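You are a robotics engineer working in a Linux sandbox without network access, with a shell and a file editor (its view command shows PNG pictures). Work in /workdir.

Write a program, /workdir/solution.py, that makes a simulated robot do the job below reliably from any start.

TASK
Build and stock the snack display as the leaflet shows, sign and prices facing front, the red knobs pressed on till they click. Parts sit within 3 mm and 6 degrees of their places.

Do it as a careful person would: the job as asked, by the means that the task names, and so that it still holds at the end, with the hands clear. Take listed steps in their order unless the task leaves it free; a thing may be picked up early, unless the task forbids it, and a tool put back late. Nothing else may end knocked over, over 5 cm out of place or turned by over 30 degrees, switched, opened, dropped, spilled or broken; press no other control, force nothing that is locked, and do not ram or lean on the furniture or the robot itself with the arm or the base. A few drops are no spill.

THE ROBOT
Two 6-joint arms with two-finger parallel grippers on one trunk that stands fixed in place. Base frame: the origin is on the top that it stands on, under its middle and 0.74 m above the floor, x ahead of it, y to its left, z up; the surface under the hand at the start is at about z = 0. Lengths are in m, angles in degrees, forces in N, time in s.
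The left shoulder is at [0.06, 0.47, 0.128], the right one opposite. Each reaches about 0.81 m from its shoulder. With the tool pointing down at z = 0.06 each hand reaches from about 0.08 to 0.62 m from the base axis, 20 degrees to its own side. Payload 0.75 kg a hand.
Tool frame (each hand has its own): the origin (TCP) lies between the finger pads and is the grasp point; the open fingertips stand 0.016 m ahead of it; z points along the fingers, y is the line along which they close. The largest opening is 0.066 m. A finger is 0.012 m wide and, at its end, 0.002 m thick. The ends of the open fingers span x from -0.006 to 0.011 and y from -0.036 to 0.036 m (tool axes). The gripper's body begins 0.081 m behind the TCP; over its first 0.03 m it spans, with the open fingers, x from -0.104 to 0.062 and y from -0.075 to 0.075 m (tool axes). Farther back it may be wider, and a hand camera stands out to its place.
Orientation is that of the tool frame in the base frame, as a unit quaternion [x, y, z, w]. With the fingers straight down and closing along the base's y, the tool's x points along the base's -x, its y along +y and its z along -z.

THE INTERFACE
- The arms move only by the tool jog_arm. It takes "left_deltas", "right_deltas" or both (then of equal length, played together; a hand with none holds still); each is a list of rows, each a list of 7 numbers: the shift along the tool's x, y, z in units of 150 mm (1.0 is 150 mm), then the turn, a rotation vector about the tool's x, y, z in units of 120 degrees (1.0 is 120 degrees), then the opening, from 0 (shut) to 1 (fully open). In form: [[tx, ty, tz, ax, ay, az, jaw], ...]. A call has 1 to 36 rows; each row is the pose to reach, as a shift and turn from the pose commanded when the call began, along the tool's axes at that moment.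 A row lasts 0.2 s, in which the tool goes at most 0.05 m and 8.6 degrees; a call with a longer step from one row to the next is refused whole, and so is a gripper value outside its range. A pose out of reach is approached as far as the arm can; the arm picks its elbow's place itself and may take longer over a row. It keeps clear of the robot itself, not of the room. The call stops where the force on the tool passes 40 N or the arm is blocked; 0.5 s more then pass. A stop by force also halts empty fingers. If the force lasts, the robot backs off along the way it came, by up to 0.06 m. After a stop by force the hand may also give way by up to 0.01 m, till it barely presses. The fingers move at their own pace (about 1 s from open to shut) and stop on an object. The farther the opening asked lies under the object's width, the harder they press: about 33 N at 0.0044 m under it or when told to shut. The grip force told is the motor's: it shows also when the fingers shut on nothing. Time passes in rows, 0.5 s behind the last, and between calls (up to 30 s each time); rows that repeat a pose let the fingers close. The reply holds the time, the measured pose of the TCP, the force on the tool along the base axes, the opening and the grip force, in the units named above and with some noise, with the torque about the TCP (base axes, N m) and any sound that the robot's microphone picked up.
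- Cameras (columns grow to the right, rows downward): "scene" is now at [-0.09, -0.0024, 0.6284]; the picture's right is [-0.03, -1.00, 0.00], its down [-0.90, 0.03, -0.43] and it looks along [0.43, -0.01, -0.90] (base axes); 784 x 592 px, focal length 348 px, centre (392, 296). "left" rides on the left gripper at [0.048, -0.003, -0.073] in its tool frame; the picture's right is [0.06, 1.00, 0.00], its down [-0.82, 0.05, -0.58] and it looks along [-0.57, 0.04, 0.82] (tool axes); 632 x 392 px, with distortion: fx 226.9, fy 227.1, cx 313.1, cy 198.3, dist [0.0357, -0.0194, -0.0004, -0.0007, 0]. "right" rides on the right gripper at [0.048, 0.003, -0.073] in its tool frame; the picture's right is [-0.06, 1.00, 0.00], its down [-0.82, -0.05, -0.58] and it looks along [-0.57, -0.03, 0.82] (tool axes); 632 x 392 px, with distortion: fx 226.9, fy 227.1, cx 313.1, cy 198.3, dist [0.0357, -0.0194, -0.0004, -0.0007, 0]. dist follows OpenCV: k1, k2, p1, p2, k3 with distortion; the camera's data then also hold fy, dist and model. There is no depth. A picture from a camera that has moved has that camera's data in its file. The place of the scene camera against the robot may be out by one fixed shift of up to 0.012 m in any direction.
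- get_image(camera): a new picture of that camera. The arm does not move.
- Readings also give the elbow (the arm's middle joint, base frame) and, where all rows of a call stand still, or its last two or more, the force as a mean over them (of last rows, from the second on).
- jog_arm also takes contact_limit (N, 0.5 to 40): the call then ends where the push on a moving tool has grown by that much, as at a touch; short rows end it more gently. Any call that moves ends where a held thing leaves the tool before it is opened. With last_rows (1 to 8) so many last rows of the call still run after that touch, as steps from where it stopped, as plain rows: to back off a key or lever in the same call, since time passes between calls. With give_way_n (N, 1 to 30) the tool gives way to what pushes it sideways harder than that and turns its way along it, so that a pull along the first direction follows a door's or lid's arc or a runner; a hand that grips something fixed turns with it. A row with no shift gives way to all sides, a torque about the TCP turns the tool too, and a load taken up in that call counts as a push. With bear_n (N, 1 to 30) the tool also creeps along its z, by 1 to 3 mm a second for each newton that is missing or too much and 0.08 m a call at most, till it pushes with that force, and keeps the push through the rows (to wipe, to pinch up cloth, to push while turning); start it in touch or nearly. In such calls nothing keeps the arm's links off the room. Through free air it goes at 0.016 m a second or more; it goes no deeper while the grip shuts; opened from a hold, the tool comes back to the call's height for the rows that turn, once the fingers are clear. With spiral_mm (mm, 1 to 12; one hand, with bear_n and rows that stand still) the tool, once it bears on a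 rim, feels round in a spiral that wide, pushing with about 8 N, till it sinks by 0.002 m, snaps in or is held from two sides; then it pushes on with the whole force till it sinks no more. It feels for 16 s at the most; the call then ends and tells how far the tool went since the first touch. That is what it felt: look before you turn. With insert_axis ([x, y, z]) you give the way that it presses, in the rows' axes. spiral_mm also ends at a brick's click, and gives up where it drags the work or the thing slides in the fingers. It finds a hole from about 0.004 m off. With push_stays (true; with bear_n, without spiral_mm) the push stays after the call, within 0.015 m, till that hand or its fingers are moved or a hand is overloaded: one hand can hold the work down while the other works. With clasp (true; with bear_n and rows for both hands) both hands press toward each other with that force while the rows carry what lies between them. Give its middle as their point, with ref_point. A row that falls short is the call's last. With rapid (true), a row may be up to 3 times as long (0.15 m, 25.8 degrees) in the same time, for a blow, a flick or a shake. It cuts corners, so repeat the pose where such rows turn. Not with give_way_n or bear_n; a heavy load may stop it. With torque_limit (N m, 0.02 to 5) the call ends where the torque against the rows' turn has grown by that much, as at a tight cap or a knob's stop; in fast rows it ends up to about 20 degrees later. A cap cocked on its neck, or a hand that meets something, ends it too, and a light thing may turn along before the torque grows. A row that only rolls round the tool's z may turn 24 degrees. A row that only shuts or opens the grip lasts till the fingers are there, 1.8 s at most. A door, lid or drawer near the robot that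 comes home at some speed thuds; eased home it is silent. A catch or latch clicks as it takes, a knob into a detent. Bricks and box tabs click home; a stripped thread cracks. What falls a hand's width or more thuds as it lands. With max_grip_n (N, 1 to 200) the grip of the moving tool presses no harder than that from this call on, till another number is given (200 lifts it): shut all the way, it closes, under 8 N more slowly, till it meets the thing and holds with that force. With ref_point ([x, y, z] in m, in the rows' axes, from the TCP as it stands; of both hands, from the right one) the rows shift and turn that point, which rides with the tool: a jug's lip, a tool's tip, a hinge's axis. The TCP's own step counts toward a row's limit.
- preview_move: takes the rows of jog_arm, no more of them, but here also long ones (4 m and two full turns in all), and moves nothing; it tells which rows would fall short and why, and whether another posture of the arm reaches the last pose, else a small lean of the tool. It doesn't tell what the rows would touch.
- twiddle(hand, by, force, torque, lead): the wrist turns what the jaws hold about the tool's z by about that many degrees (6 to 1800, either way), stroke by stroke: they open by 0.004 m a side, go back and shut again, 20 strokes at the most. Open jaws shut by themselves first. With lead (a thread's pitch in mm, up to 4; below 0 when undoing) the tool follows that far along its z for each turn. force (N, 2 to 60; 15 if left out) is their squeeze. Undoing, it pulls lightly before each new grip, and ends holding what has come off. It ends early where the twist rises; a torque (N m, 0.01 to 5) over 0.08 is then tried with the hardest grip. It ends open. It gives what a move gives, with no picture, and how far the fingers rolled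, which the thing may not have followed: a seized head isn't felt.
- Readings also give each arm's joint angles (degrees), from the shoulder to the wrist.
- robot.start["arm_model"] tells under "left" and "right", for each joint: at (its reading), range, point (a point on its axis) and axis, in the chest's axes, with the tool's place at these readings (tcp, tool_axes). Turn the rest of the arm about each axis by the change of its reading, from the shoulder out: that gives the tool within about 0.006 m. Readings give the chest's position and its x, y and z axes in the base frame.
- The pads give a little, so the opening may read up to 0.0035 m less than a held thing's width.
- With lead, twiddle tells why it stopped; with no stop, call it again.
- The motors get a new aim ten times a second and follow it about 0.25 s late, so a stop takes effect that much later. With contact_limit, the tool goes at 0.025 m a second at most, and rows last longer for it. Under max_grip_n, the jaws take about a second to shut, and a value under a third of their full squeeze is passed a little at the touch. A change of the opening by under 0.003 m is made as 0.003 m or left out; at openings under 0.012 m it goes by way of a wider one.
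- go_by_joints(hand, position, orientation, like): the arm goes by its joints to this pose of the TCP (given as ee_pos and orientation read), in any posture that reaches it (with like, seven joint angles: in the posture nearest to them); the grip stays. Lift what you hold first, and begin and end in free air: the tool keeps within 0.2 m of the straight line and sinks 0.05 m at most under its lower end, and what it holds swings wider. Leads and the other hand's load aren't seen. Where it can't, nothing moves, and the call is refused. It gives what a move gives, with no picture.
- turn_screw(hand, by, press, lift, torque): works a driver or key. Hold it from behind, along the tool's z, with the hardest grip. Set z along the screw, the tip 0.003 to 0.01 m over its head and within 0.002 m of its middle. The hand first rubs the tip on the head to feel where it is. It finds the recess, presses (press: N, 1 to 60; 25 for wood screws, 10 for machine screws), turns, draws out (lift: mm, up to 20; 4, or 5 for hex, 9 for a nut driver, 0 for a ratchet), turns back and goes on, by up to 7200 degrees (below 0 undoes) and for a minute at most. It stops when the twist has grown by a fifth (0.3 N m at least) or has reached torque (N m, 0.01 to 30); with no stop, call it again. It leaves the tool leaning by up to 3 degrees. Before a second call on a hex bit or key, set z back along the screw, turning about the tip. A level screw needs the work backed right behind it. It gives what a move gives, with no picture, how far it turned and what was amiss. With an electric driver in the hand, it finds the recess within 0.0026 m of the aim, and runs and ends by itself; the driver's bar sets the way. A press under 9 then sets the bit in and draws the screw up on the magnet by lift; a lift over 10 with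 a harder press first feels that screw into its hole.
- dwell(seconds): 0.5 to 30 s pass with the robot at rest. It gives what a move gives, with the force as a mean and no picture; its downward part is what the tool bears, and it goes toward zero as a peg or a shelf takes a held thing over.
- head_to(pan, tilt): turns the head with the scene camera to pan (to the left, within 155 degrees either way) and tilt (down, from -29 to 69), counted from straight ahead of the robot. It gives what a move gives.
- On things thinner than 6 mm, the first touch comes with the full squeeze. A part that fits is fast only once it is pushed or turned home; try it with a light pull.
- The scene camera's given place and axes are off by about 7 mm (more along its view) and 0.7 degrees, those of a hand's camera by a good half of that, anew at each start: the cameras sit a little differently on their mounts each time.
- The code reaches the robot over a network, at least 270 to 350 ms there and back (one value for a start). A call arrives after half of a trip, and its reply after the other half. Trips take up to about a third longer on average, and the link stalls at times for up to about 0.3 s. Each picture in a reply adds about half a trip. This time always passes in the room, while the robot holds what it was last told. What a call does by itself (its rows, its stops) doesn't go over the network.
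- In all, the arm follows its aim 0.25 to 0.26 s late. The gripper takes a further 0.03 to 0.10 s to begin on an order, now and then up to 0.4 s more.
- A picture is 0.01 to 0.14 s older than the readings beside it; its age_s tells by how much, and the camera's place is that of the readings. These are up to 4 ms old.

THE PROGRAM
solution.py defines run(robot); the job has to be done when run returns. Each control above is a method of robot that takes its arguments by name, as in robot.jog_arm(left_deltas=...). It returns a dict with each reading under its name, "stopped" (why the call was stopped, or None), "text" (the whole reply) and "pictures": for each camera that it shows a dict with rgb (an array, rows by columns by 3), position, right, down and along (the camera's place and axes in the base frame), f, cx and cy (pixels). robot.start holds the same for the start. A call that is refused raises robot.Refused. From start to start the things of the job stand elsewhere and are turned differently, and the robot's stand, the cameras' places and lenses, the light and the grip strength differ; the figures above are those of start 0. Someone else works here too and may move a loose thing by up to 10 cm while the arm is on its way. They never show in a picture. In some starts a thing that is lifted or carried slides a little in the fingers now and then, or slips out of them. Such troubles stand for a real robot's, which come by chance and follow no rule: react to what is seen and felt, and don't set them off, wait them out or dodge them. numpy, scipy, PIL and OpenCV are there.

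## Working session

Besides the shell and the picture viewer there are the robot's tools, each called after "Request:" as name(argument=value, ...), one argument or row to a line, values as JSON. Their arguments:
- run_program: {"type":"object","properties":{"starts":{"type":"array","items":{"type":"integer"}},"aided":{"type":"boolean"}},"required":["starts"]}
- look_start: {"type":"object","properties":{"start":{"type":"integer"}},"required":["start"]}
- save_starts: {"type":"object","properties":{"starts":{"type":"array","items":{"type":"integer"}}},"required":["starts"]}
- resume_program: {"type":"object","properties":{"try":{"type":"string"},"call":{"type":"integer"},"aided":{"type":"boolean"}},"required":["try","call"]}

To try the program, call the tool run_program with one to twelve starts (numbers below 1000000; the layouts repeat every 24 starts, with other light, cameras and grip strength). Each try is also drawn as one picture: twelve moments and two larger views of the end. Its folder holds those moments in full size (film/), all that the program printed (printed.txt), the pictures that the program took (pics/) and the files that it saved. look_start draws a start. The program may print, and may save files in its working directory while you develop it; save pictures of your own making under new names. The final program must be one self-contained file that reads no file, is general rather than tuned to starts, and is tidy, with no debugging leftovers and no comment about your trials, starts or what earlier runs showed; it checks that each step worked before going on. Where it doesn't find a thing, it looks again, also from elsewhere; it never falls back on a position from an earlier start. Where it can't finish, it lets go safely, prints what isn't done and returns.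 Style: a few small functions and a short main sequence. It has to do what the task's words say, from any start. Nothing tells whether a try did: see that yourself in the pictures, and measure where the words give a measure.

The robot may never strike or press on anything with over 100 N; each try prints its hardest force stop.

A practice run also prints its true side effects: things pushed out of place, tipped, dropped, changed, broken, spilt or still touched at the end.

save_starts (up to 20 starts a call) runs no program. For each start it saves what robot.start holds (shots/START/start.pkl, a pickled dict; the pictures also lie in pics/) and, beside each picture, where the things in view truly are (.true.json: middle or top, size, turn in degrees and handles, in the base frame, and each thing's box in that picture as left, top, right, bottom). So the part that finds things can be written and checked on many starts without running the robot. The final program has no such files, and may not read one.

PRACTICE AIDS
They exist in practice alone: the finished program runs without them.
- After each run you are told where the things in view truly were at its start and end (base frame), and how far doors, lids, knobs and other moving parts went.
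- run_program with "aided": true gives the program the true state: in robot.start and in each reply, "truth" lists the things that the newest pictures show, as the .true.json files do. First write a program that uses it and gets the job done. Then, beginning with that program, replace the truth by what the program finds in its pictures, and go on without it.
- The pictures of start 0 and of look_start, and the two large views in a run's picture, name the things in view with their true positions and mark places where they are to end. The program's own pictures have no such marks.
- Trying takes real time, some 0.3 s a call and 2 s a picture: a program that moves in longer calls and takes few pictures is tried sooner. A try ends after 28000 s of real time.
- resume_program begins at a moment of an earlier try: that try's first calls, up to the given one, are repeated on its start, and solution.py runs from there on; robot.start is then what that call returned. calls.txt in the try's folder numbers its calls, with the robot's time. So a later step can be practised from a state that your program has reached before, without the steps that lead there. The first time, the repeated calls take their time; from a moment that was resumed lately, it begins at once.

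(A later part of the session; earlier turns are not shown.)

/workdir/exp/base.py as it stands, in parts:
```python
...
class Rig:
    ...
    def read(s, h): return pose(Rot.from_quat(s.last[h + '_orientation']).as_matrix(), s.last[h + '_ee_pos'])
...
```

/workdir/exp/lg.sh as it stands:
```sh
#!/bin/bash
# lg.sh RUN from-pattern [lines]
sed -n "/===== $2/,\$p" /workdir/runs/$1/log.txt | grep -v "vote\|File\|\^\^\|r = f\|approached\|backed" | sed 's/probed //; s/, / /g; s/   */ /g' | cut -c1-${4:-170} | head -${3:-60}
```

```bash
cd /workdir; sleep 20; pgrep -f mock.py; cat /tmp/m1.txt; tail -3 /tmp/mock/log.txt | cut -c1-200
```

```text
5432
 489  894.3    look green_tag:ok(e0.97 p1.00 s0 n106 d0.0/0.1)
 490  897.1    approached [ 0.  -0.1  0.1 -0.1  0.  -0.1] in 1
 491  898.4    grip 0.0 -> 35.0 0 tool moved [0. 0. 0.]
```

Request:
run_program(
  starts=[0,3,7,9,2,6],
)

```text
start 0: the program ran to its end; ended at 428 s after 195 calls; force stops 0; side effects: none; picture: runs/019_start0/film.png
truly, at the start (base frame, m): display plinth middle [0.348, -0.066, 0.018], turned -87.0 degrees; riser middle [0.176, 0.012, 0.027], turned -144.0 degrees; bag shelf middle [0.004, 0.265, 0.012], turned 115.0 degrees; pink mini bag middle [0.245, -0.288, 0.04], turned 56.0 degrees; green mini bag middle [0.335, -0.423, 0.04], turned -132.0 degrees; blue mini bag middle [0.097, -0.302, 0.04], turned 164.0 degrees; sign mast middle [0.423, -0.231, 0.104], turned -82.0 degrees; riser middle [0.082, -0.051, 0.027], turned 103.0 degrees; bag shelf middle [0.311, 0.36, 0.012], turned -77.0 degrees; pink mini bag middle [0.415, -0.43, 0.04], turned -34.0 degrees; green mini bag middle [0.154, -0.201, 0.04], turned 37.0 degrees; blue mini bag middle [0.259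, -0.453, 0.04], turned 123.0 degrees; sign mast middle [0.425, -0.349, 0.104], turned -67.0 degrees; header sign middle [0.5, 0.264, 0.028], turned 81.0 degrees; pink price tag middle [0.382, -0.518, 0.016], turned 153.0 degrees; green price tag middle [0.266, -0.365, 0.016], turned 44.0 degrees
truly, at the end (base frame, m): display plinth middle [0.348, -0.066, 0.018], turned -87.0 degrees; riser middle [0.176, 0.012, 0.027], turned -144.0 degrees; bag shelf middle [0.004, 0.265, 0.012], turned 115.0 degrees; pink mini bag middle [0.245, -0.288, 0.04], turned 56.0 degrees; green mini bag middle [0.335, -0.423, 0.04], turned -132.0 degrees; blue mini bag middle [0.097, -0.302, 0.04], turned 164.0 degrees; sign mast middle [0.421, 0.036, 0.114], turned 56.0 degrees; riser middle [0.082, -0.051, 0.027], turned 103.0 degrees; bag shelf middle [0.311, 0.36, 0.012], turned -77.0 degrees; pink mini bag middle [0.415, -0.43, 0.04], turned -34.0 degrees; green mini bag middle [0.154, -0.201, 0.04], turned 37.0 degrees; blue mini bag middle [0.259, -0.453, 0.04], turned 123.0 degrees; sign mast middle [0.432, -0.16, 0.114], turned -29.0 degrees; header sign middle [0.427, -0.062, 0.178], turned -87.0 degrees; green price tag middle [0.266, -0.365, 0.016], turned 44.0 degrees; mast knob middle [0.421, 0.036, 0.224], turned 154.0 degrees
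solution.py:575: RuntimeWarning: invalid value encountered in log2
  scale = int(2 ** np.clip(np.round(np.log2(min(scatter / 2.5, thickness / 4))), 0, 3))
, cov, screens, draws) if draws else np.zeros(6)
                ~~~~~~^^^^^^^^^^^^^^^^^^^^^^^^^^^^^^^^^^^^^^^^^^^^^^^^
  File "solution.py", line 575, in search
    scale = int(2 ** np.clip(np.round(np.log2(min(scatter / 2.5, thickness / 4))), 0, 3))
ValueError: cannot convert float NaN to integer

start 3: the program ran to its end; ended at 575 s after 293 calls; force stops 0; side effects: none; picture: runs/019_start3/film.png
truly, at the start (base frame, m): display plinth middle [0.387, 0.062, 0.018], turned -100.0 degrees; riser middle [0.201, 0.075, 0.027], turned 141.0 degrees; bag shelf middle [0.326, 0.359, 0.012], turned -92.0 degrees; pink mini bag middle [0.178, -0.201, 0.04], turned -143.0 degrees; green mini bag middle [0.215, -0.321, 0.04], turned 75.0 degrees; blue mini bag middle [0.262, -0.417, 0.04], turned 99.0 degrees; sign mast middle [0.491, -0.168, 0.104], turned -61.0 degrees; riser middle [0.474, 0.253, 0.027], turned -90.0 degrees; bag shelf middle [0.394, 0.373, 0.012], turned -92.0 degrees; pink mini bag middle [0.475, -0.264, 0.04], turned -94.0 degrees; green mini bag middle [0.385, -0.144, 0.04], turned -143.0 degrees; blue mini bag middle [0.31, -0.272, 0.04], turned 43.0 degrees; sign mast middle [0.413, -0.202, 0.104], turned -59.0 degrees; header sign middle [0.588, 0.368, 0.028], turned -45.0 degrees; pink price tag middle [0.195, -0.13, 0.016], turned 55.0 degrees; green price tag middle [0.345, -0.355, 0.016], turned -44.0 degrees
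truly, at the end (base frame, m): display plinth middle [0.387, 0.062, 0.018], turned -100.0 degrees; riser middle [0.201, 0.075, 0.027], turned 141.0 degrees; bag shelf middle [0.326, 0.359, 0.012], turned -92.0 degrees; pink mini bag middle [0.178, -0.201, 0.04], turned -143.0 degrees; green mini bag middle [0.215, -0.321, 0.04], turned 75.0 degrees; blue mini bag middle [0.262, -0.417, 0.04], turned 99.0 degrees; sign mast middle [0.447, -0.048, 0.114], turned -81.0 degrees; riser middle [0.474, 0.253, 0.027], turned -90.0 degrees; bag shelf middle [0.394, 0.373, 0.012], turned -92.0 degrees; pink mini bag middle [0.475, -0.264, 0.04], turned -94.0 degrees; green mini bag middle [0.385, -0.144, 0.04], turned -143.0 degrees; blue mini bag middle [0.31, -0.272, 0.04], turned 43.0 degrees; sign mast middle [0.48, 0.145, 0.114], turned 180.0 degrees; header sign middle [0.463, 0.049, 0.178], turned -100.0 degrees; pink price tag middle [0.195, -0.13, 0.016], turned 55.0 degrees; green price tag middle [0.345, -0.355, 0.016], turned -44.0 degrees
Trouble: the mast does not go in

start 7: the program ran to its end; ended at 407 s after 185 calls; force stops 0; side effects: display ball1 is still touched; display sign is still touched; picture: runs/019_start7/film.png
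truly, at the start (base frame, m): display plinth middle [0.415, 0.09, 0.018], turned -178.0 degrees; riser middle [0.187, 0.16, 0.027], turned 61.0 degrees; bag shelf middle [0.332, 0.361, 0.012], turned -92.0 degrees; pink mini bag middle [0.175, 0.03, 0.04], turned -152.0 degrees; green mini bag middle [0.301, -0.384, 0.04], turned 116.0 degrees; blue mini bag middle [0.338, -0.092, 0.04], turned 71.0 degrees; sign mast middle [0.417, -0.096, 0.104], turned -83.0 degrees; riser middle [0.224, 0.227, 0.027], turned 175.0 degrees; bag shelf middle [0.424, 0.353, 0.012], turned -91.0 degrees; pink mini bag middle [0.447, -0.4, 0.04], turned -67.0 degrees; green mini bag middle [0.479, -0.271, 0.04], turned -68.0 degrees; blue mini bag middle [0.245, -0.03, 0.04], turned -77.0 degrees; sign mast middle [0.361, -0.181, 0.104], turned -112.0 degrees; header sign middle [0.543, 0.357, 0.028], turned 90.0 degrees; pink price tag middle [0.074, -0.109, 0.016], turned -33.0 degrees; green price tag middle [0.107, 0.034, 0.016], turned -161.0 degrees
truly, at the end (base frame, m): display plinth middle [0.414, 0.072, 0.018], turned -171.0 degrees; riser middle [0.052, 0.053, 0.014], turned -118.0 degrees; bag shelf middle [0.375, 0.375, 0.012], turned -84.0 degrees; pink mini bag middle [0.175, 0.03, 0.04], turned -152.0 degrees; green mini bag middle [0.301, -0.384, 0.04], turned 116.0 degrees; blue mini bag middle [0.338, -0.092, 0.04], turned 71.0 degrees; sign mast middle [0.587, 0.17, 0.048], turned 14.0 degrees; riser middle [0.224, 0.227, 0.027], turned 175.0 degrees; bag shelf middle [0.427, 0.353, 0.012], turned -90.0 degrees; pink mini bag middle [0.447, -0.4, 0.04], turned -67.0 degrees; green mini bag middle [0.479, -0.271, 0.04], turned -68.0 degrees; blue mini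 bag middle [0.245, -0.03, 0.04], turned -77.0 degrees; sign mast middle [0.266, 0.114, 0.029], turned 128.0 degrees; header sign middle [0.587, 0.194, 0.162], turned -64.0 degrees; pink price tag middle [0.074, -0.109, 0.016], turned -33.0 degrees; green price tag middle [0.107, 0.034, 0.016], turned -161.0 degrees
Trouble: the knob does not sit in its place
Trouble: the left arm was left hand out of reach, approached as far as the arm can
Trouble: the left arm was stopped in row 10 (left hand): the arm was blocked (forearm on something outside); the commanded pose is now the measured one
TROUBLE it does not work

start 9: the program ran to its end; ended at 566 s after 259 calls; force stops 0; side effects: none; picture: runs/019_start9/film.png
truly, at the start (base frame, m): display plinth middle [0.359, 0.072, 0.018], turned -91.0 degrees; riser middle [0.164, 0.288, 0.027], turned -64.0 degrees; bag shelf middle [0.318, 0.401, 0.012], turned -86.0 degrees; pink mini bag middle [0.322, -0.352, 0.04], turned -80.0 degrees; green mini bag middle [0.096, 0.022, 0.04], turned -82.0 degrees; blue mini bag middle [0.238, -0.257, 0.04], turned -76.0 degrees; sign mast middle [0.43, -0.103, 0.104], turned -95.0 degrees; riser middle [0.464, 0.318, 0.027], turned 145.0 degrees; bag shelf middle [0.402, 0.378, 0.012], turned -90.0 degrees; pink mini bag middle [0.355, -0.442, 0.04], turned -10.0 degrees; green mini bag middle [0.126, -0.105, 0.04], turned -55.0 degrees; blue mini bag middle [0.44, -0.394, 0.04], turned 117.0 degrees; sign mast middle [0.415, -0.216, 0.104], turned -66.0 degrees; header sign middle [0.612, 0.399, 0.028], turned 91.0 degrees; pink price tag middle [0.269, -0.115, 0.016], turned -48.0 degrees; green price tag middle [0.169, 0.224, 0.016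], turned 73.0 degrees
truly, at the end (base frame, m): display plinth middle [0.359, 0.072, 0.018], turned -91.0 degrees; riser middle [0.164, 0.288, 0.027], turned -64.0 degrees; bag shelf middle [0.318, 0.401, 0.012], turned -86.0 degrees; pink mini bag middle [0.326, 0.14, 0.07], turned 89.0 degrees; green mini bag middle [0.324, 0.073, 0.07], turned 89.0 degrees; blue mini bag middle [0.323, 0.008, 0.07], turned 89.0 degrees; sign mast middle [0.43, -0.103, 0.104], turned -95.0 degrees; riser middle [0.464, 0.318, 0.027], turned 145.0 degrees; bag shelf middle [0.324, 0.074, 0.034], turned -91.0 degrees; pink mini bag middle [0.355, -0.442, 0.04], turned -10.0 degrees; green mini bag middle [0.126, -0.105, 0.04], turned -55.0 degrees; blue mini bag middle [0.44, -0.394, 0.04], turned 117.0 degrees; sign mast middle [0.415, -0.216, 0.104], turned -66.0 degrees; header sign middle [0.612, 0.399, 0.028], turned 91.0 degrees; pink price tag middle [0.279, 0.14, 0.026], turned -91.0 degrees; green price tag middle [0.278, 0.074, 0.026], turned -91.0 degrees

start 2: the program ran to its end; ended at 372 s after 179 calls; force stops 0; side effects: none; picture: runs/019_start2/film.png
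truly, at the start (base frame, m): display plinth middle [0.269, -0.06, 0.018], turned -4.0 degrees; riser middle [0.243, 0.206, 0.027], turned -19.0 degrees; bag shelf middle [0.322, 0.232, 0.012], turned -90.0 degrees; pink mini bag middle [0.501, -0.072, 0.04], turned -100.0 degrees; green mini bag middle [0.336, -0.376, 0.04], turned 175.0 degrees; blue mini bag middle [0.528, 0.019, 0.04], turned -53.0 degrees; sign mast middle [0.443, -0.209, 0.104], turned -111.0 degrees; riser middle [0.389, 0.097, 0.027], turned 178.0 degrees; bag shelf middle [0.404, 0.259, 0.012], turned -91.0 degrees; pink mini bag middle [0.136, -0.246, 0.04], turned 104.0 degrees; green mini bag middle [0.472, -0.438, 0.04], turned -145.0 degrees; blue mini bag middle [0.212, -0.494, 0.04], turned 85.0 degrees; sign mast middle [0.484, -0.281, 0.104], turned -79.0 degrees; header sign middle [0.526, 0.34, 0.028], turned 48.0 degrees; pink price tag middle [0.362, -0.234, 0.016], turned 151.0 degrees; green price tag middle [0.436, -0.259, 0.016], turned -77.0 degrees
truly, at the end (base frame, m): display plinth middle [0.269, -0.06, 0.018], turned -4.0 degrees; riser middle [0.243, 0.206, 0.027], turned -19.0 degrees; bag shelf middle [0.267, -0.097, 0.034], turned -4.0 degrees; pink mini bag middle [0.201, -0.093, 0.07], turned -4.0 degrees; green mini bag middle [0.336, -0.376, 0.04], turned 175.0 degrees; blue mini bag middle [0.528, 0.019, 0.04], turned -53.0 degrees; sign mast middle [0.443, -0.209, 0.104], turned -111.0 degrees; riser middle [0.389, 0.097, 0.027], turned 178.0 degrees; bag shelf middle [0.404, 0.259, 0.012], turned -91.0 degrees; pink mini bag middle [0.136, -0.246, 0.04], turned 104.0 degrees; green mini bag middle [0.267, -0.096, 0.07], turned 175.0 degrees;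 blue mini bag middle [0.332, -0.101, 0.07], turned -4.0 degrees; sign mast middle [0.484, -0.281, 0.104], turned -79.0 degrees; header sign middle [0.526, 0.34, 0.028], turned 48.0 degrees; pink price tag middle [0.362, -0.234, 0.016], turned 151.0 degrees; green price tag middle [0.436, -0.259, 0.016], turned -77.0 degrees
Trouble: the blue bag does not sit in its place
Trouble: the blue bag is not where it was
Trouble: the blue bag is not to be found
TROUBLE it does not work

start 6: the program ran to its end; ended at 572 s after 291 calls; force stops 0; side effects: none; picture: runs/019_start6/film.png
truly, at the start (base frame, m): display plinth middle [0.335, 0.017, 0.018], turned -88.0 degrees; riser middle [0.035, 0.114, 0.027], turned -40.0 degrees; bag shelf middle [0.27, 0.323, 0.012], turned -88.0 degrees; pink mini bag middle [0.336, -0.269, 0.04], turned -123.0 degrees; green mini bag middle [0.03, -0.266, 0.04], turned 89.0 degrees; blue mini bag middle [0.246, -0.194, 0.04], turned 143.0 degrees; sign mast middle [0.336, -0.153, 0.104], turned -89.0 degrees; riser middle [0.151, -0.061, 0.027], turned 129.0 degrees; bag shelf middle [0.367, 0.309, 0.012], turned -87.0 degrees; pink mini bag middle [0.095, -0.318, 0.04], turned -94.0 degrees; green mini bag middle [0.183, -0.351, 0.04], turned 48.0 degrees; blue mini bag middle [0.094, -0.176, 0.04], turned 32.0 degrees; sign mast middle [0.417, -0.19, 0.104], turned -96.0 degrees; header sign middle [0.524, 0.257, 0.028], turned 34.0 degrees; pink price tag middle [0.284, -0.438, 0.016], turned 39.0 degrees; green price tag middle [0.175, 0.111, 0.016], turned 92.0 degrees
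truly, at the end (base frame, m): display plinth middle [0.335, 0.017, 0.018], turned -88.0 degrees; riser middle [0.035, 0.114, 0.027], turned -40.0 degrees; bag shelf middle [0.27, 0.323, 0.012], turned -88.0 degrees; pink mini bag middle [0.295, 0.083, 0.07], turned -87.0 degrees; green mini bag middle [0.03, -0.266, 0.04], turned 89.0 degrees; blue mini bag middle [0.303, -0.05, 0.07], turned 93.0 degrees; sign mast middle [0.336, -0.153, 0.104], turned -89.0 degrees; riser middle [0.151, -0.061, 0.027], turned 129.0 degrees; bag shelf middle [0.299, 0.017, 0.034], turned 93.0 degrees; pink mini bag middle [0.095, -0.318, 0.04], turned -94.0 degrees; green mini bag middle [0.299, 0.017, 0.07], turned -87.0 degrees; blue mini bag middle [0.094, -0.176, 0.04], turned 32.0 degrees; sign mast middle [0.417, -0.19, 0.104], turned -96.0 degrees; header sign middle [0.524, 0.257, 0.028], turned 34.0 degrees; pink price tag middle [0.251, 0.08, 0.026], turned -88.0 degrees; green price tag middle [0.254, 0.014, 0.026], turned -88.0 degrees
Trouble: the place for the pink tag is not where it was
Trouble: the place for the pink tag is not where it was
```

```bash
cd /workdir; awk '{print $1,$(NF-2)}' /tmp/load.txt | head -40 | tr '\n' ' '; echo; for s in 0 3 7 9 2 6; do stat -c '%y' runs/019_start$s/log.txt | cut -c12-19 | tr '\n' ' '; tail -1 runs/019_start$s/log.txt; done; cat > exp/sum.py <<'P'
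"""python exp/sum.py RUNPREFIX: per seat: rolls/line-ups, troubles"""
import sys,glob,re
for d in sorted(glob.glob('/workdir/runs/%s*'%sys.argv[1])):
    out=[]
    for blk in open(d+'/log.txt').read().split('=====')[1:]:
        name=''.join(w[0] for w in blk.split('\n')[0].split()[:-1])+blk.split('\n')[0].split()[-1][:3]
        sit=re.findall(r'sits \[(.*?)\]',blk); sit=[float(x) for x in sit[-1].split()] if sit else None
        out.append('%s%s %d/%d%s%s'%(name,'*'*blk.count('set down'),blk.count('rolled'),blk.count('lined up'),' s%d'%blk.count('sits') if blk.count('sits')>1 else '',''.join(' !%s:%s'%(a,b[:45]) for a,b in re.findall(r'(\d+) +[\d.]+ TROUBLE in \w+ : (.*)',blk))))
    print(d.split('/')[-1],open(d+'/log.txt').read().strip().split('\n')[-1][:30],'|',', '.join(out))
P
python exp/sum.py 019
```

```text
10:20:22 2.28, 10:20:52 1.83, 10:21:22 1.22, 10:21:52 2.43, 10:22:22 1.97, 10:22:52 1.68, 10:23:22 1.08, 10:23:52 1.14, 10:24:22 0.74, 10:24:52 0.75, 10:25:22 0.83, 10:25:52 0.97, 10:26:22 0.59, 10:26:52 0.44, 10:27:22 0.26, 10:27:52 0.35, 10:28:22 0.54, 10:28:52 0.63, 10:29:22 0.92, 10:29:52 0.66, 10:30:22 0.52, 10:30:52 0.45, 10:31:22 0.35, 10:31:52 0.40, 10:32:22 0.31, 10:32:52 0.57, 10:33:22 0.40, 10:33:52 0.45, 10:34:22 0.34, 10:34:52 0.39, 10:35:22 0.24, 10:35:52 0.20, 10:36:22 0.18, 10:36:52 0.16, 10:37:22 0.10, 10:37:52 0.23, 10:38:22 0.20, 10:38:52 0.12, 10:39:22 0.15, 10:39:52 0.09, 
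10:34:39  195  427.2 end; cpu 53
10:40:21  293  573.9 end; cpu 77
10:34:56  185  406.6 end; cpu 53
10:38:13  259  564.9 end; cpu 66
10:32:54  179  371.5 end; cpu 63
10:39:37  291  571.8 end; cpu 89
019_start0  195  427.2 end; cpu 53 | lmas 1/3, rmas 3/8, hea* 1/2, lkno 1/2, rkno* 0/0
019_start2  179  371.5 end; cpu 63 | lshe 2/4, lgbag 1/2, lpbag 1/3, lbbag 1/4 s3 !134:the blue bag does not sit in its place, lbbag 0/0 !142:the blue bag is not where it was !179:the blue bag is not to be found
019_start3  293  573.9 end; cpu 77 | lmas* 8/23 !99:the mast does not go in, lmas 1/4, rmas 1/4, hea 1/2, lkno 1/3, rkno 5/13
019_start6  291  571.8 end; cpu 89 | lshe 1/4, lgbag 1/2, lpbag 1/2, lbbag 1/4, ptag* 0/0 !150:the place for the pink tag is not where it wa, ptag* 0/0 !173:the place for the pink tag is not where it wa, ptag 2/7, gtag 2/5, btag 1/3
019_start7  185  406.6 end; cpu 53 | lmas 1/3, rmas 1/2, hea 1/2, lkno 1/4 s3 !141:the knob does not sit in its place, lkno* 2/8 !178:the left arm was left hand out of reach, appr !185:the left arm was stopped in row 10 (left hand
019_start9  259  564.9 end; cpu 66 | lshe 1/3, lgbag 1/3 s2, lpbag 1/2 s2, lbbag 1/2, ptag* 1/2, gtag 1/2, btag* 1/2
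```

```bash
cd /workdir; exp/lg.sh 019_start7 "left knob" 300 190 | head -70
```

```text
 105 240.2 ===== left knob
 105 240.2 glance
 106 240.2 look
 106 240.2 pick knob [270. 380. 16.] left w27@-2,21 lean-40 cost2.0
 107 244.5 grip 41.0 -> 41.0 0.0 tool moved [-0. -0.5 -0.1]
 110 255.3 look knob:ok(e0.75 p0.52 s3 n52 d0.9/0.1)
 112 259.4 look knob:ok(e0.65 p0.38 s0 n80 d0.4/0.0)
 114 264.7 grip 0.0 -> 24.8 23.9 tool moved [-0. -0.1 -0. ]
 116 266.8 look knob:ok(e0.59 p0.33 s1 n97 d0.7/0.8)
 116 266.8 in hand [-0.2 0.1 0.9 0.5 -0.7 -0. ]
 116 266.8 insert [ 0. -3.7 9. 24. 0. 0. ]
 118 276.2 look plinth:unseen knob:ok(e0.60 p0.53 s1 n99 d0.3/0.3) mast:unseen
 119 279.3 [-2.7 -3.7 7.7 23.4 -0.4 0.1] F [-3.5 3.2 -2.2] lined up False
 121 281.0 look plinth:unseen knob:ok(e0.60 p0.53 s0 n97 d0.1/0.8) mast:unseen
 121 281.0 [0.2 -4.8 6.3 24.0 0.4 0.7] F [-4.1 2.6 -1.6] lined up False
 123 283.9 look plinth:unseen knob:ok(e0.61 p0.58 s0 n97 d0.1/0.2) mast:unseen
 123 283.9 [1.2 -4.5 14.4 24.1 0.3 -0.1] F [-4.5 3.4 -1.5] lined up False
 125 286.8 look plinth:unseen knob:ok(e0.62 p0.60 s0 n96 d0.2/0.5) mast:unseen
 125 286.8 [1.8 -3.9 12.2 24.6 0.4 0.2] F [-5.4 3.9 -1.2] lined up False
 131 295.4 look plinth:unseen knob:ok(e0.58 p0.53 s1 n97 d0.8/0.1) mast:unseen
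 131 295.4 roll [0.1,-2.4,5.5] [-0.7,-1.2,3.2] [-0.7,0.2,0.3] [-0.7,-0.2,-4.6] [-1.2,-0.2,-5.6]
 131 295.4 [-0.6 -1.5 -5.3 -0.1 0.5 0.5] F [-5.9 6.5 -2.2] rolled True
 132 298.9 [-2.7 1.4 -5.9 1.3 2.1 0.4] F [5.6 -4.5 16.0] pressed 14
 133 301.0 reply {'heard': 'snap'}
 133 301.0 [-2.1 1.2 -10.6 2.2 2.9 0.4] F [4.4 -4.1 19.1] pressed 20
 134 303.1 [-1.1 0.4 -10.8 1.0 1.7 0.6] F [-4.2 5.3 3.9] pressed 1
 134 303.1 leave; in hand [-0.9 0.2 1.3 1.1 -2. 0. ]
 135 305.0 grip 43.0 -> 42.7 0.1 tool moved [ 0.7 -1.1 -11. ]
 137 307.4 look plinth:unseen knob:ok(e0.57 p0.37 s5 n88 d4.0/2.4)
 137 307.4 sits [-0.6 -1.4 3.5 1.5 1.9 0. ] False
 139 311.0 look plinth:unseen knob:ok(e0.78 p0.76 s1 n51 d1.0/3.9)
 139 311.0 sits [-0.9 -2.1 2.7 -1.9 -0.3 0. ] False
 141 314.9 look plinth:unseen knob:ok(e0.73 p0.76 s0 n50 d1.3/1.7)
 141 314.9 sits [ 0.1 -1.8 2.6 -0.2 -0.6 0. ] False
 141 314.9 TROUBLE in leave : the knob does not sit in its place
 141 314.9 recover
 141 314.9 glance
 142 314.9 look
 143 320.8 glance
 144 320.8 look mast:NO(e0.37 p0.46 s0 n31 d0.4/0.1)
 144 320.8 ===== left knob
 144 320.8 glance
 145 320.8 look mast:NO(e0.34 p0.47 s0 n31 d0.4/0.1)
 145 320.8 pick knob [514. 5. 225.] left w27@-2,20 lean-50 cost0.9
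 146 324.7 grip 41.0 -> 42.7 0.0 tool moved [ 0. 0.1 -0.1]
 148 328.7 look knob:ok(e0.59 p0.67 s3 n75 d1.0/1.2)
 151 335.7 grip 0.0 -> 24.7 24.0 tool moved [-0.5 0.4 -0.5]
 153 338.6 look knob:ok(e0.49 p0.44 s2 n95 d0.7/1.4)
 153 338.6 in hand [ 0.2 0.3 1.2 0.9 -1.4 0. ]
 153 338.6 insert [ 2.7 2.7 9. -16.8 16.8 0. ]
 155 342.2 look plinth:unseen green_bag:NO(e0.32 p0.27 s0 n121 d0.8/0.2) knob:ok(e0.51 p0.42 s20 n92 d2.4/0.6) mast:unseen
 156 345.4 [1.3 3.7 6.5 -17.5 16.5 -0.6] F [6.9 -7.5 2.1] lined up False
 158 347.1 look plinth:unseen header:NO(e0.09 p0.79 s4 n170 d1.8/0.3) green_bag:NO(e0.36 p0.43 s0 n102 d0.7/0.1) knob:NO(e0.40 p0.32 s1 n92 d0.5/0.6) mast:unseen
 158 347.1 [5.1 -0.0 7.8 -22.0 9.6 1.7] F [5.6 -6.8 1.0] lined up False
 160 350.7 look plinth:unseen header:NO(e0.09 p0.79 s4 n161 d1.9/0.3) pink_bag:NO(e0.23 p0.12 s0 n48 d0.4/0.0) green_bag:NO(e0.06 p0.00 s0 n73 d0.2/0.0) knob:ok(e0.45 p0.42 s0 n91 d0.6/0.3) 
 160 350.7 [4.4 0.8 8.5 -16.4 16.0 -0.1] F [4.8 -5.3 0.5] lined up False
 162 353.7 look plinth:unseen header:NO(e0.10 p0.81 s2 n152 d0.5/0.6) pink_bag:NO(e0.25 p0.18 s0 n50 d0.1/0.0) green_bag:NO(e0.10 p0.00 s1 n82 d1.5/0.2) knob:ok(e0.44 p0.44 s0 n94 d0.5/0.3) 
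 162 353.7 [3.3 0.9 12.3 -16.2 16.8 0.1] F [4.3 -5.7 0.5] lined up False
 168 362.9 look plinth:unseen header:NO(e0.03 p1.00 s2 n158 d1.1/0.3) pink_bag:NO(e0.12 p0.54 s10 n97 d6.2/0.6) green_bag:NO(e0.05 p0.00 s0 n54 d0.7/0.1) knob:ok(e0.42 p0.43 s8 n89 d1.8/0.4)
 168 362.9 roll [1.8,1.1,9.9] [-0.9,1.0,3.1] [-1.8,-1.0,-0.5] [-3.5,-2.0,-2.8] [-2.8,-0.5,-3.8]
 168 362.9 [-1.9 -2.2 -2.9 -0.1 1.0 0.0] F [1.8 0.1 2.8] rolled False
 170 367.7 look plinth:unseen header:NO(e0.06 p0.82 s1 n155 d1.4/0.3) pink_bag:NO(e0.43 p0.24 s0 n49 d0.4/0.0) green_bag:NO(e0.16 p0.00 s1 n76 d1.4/0.2) knob:NO(e0.40 p0.44 s3 n88 d0.9/0.3) 
 170 367.7 [2.2 6.2 12.5 -24.8 12.8 2.6] F [4.9 -4.6 0.7] lined up False
 172 371.2 look plinth:unseen header:NO(e0.11 p0.96 s6 n123 d2.0/0.2) pink_bag:NO(e0.11 p0.44 s6 n90 d4.7/0.5) knob:NO(e0.38 p0.56 s2 n85 d0.5/0.8) mast:unseen
 172 371.2 [6.0 -7.1 -1.1 -28.9 9.0 3.4] F [2.9 -2.5 1.3] lined up False
 174 375.3 look plinth:unseen header:NO(e0.07 p0.67 s2 n139 d1.4/0.1) pink_bag:NO(e0.06 p0.02 s6 n114 d5.2/0.5) knob:NO(e0.42 p0.43 s5 n108 d0.4/1.8) mast:unseen
 174 375.3 [4.6 0.1 15.2 -19.5 16.7 0.7] F [-0.3 -1.2 1.5] lined up False
 175 378.3 roll [0.3,-0.2,11.1]
 175 378.3 [0.3 -0.2 11.1 -13.6 13.8 0.4] F [2.0 0.0 4.4] rolled False
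 177 380.4 look plinth:unseen header:NO(e0.06 p0.85 s1 n126 d1.0/0.1) pink_bag:NO(e0.04 p0.00 s0 n105 d0.7/0.1) knob:NO(e0.39 p0.41 s3 n108 d0.9/0.8) mast:unseen
```

```bash
cd /workdir && wc -l src/*.py dev/*.py exp/*.py && cat build.sh
```

```text
   132 src/a_geometry.py
   112 src/b_parts.py
   161 src/c_belief.py
   227 src/d_vision.py
   285 src/e_world.py
   321 src/f_plan.py
   156 src/g_arm.py
   332 src/h_job.py
   128 dev/log.py
     8 dev/only.py
    19 dev/steps.py
    63 exp/base.py
    69 exp/bun.py
    41 exp/col.py
    16 exp/col2.py
    20 exp/det.py
    10 exp/dyn.py
    18 exp/e1.py
    56 exp/e2.py
    46 exp/e3.py
    67 exp/e4.py
    23 exp/e5.py
    33 exp/face.py
    17 exp/face2.py
    24 exp/face3.py
    35 exp/face4.py
    10 exp/fing.py
    31 exp/keep.py
    23 exp/keep2.py
    23 exp/keep3.py
    12 exp/lay.py
    14 exp/leaf.py
    24 exp/lib.py
    25 exp/mklay.py
   108 exp/mock.py
    21 exp/plan.py
    13 exp/rep.py
    28 exp/s1.py
    26 exp/s2.py
    29 exp/s3.py
     9 exp/s4.py
    11 exp/sheet.py
    21 exp/st.py
     9 exp/sum.py
    17 exp/t1.py
    39 exp/t2.py
    61 exp/t3.py
    32 exp/t4.py
    11 exp/t5.py
    18 exp/t6.py
    14 exp/t7.py
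     8 exp/tint.py
    36 exp/trk.py
   145 exp/vis0.py
    23 exp/why.py
  3260 total
#!/bin/bash
# usage: build.sh [extra dev files...]  -> solution.py
cd /workdir; python - "$@" <<'P'
import sys,glob
parts=[open(f).read().strip('\n') for f in sorted(glob.glob('src/*.py'))+sys.argv[1:]]
open('solution.py','w').write('\n\n\n'.join(parts)+'\n'); compile(open('solution.py').read(),'solution.py','exec')
P
wc -l solution.py
```

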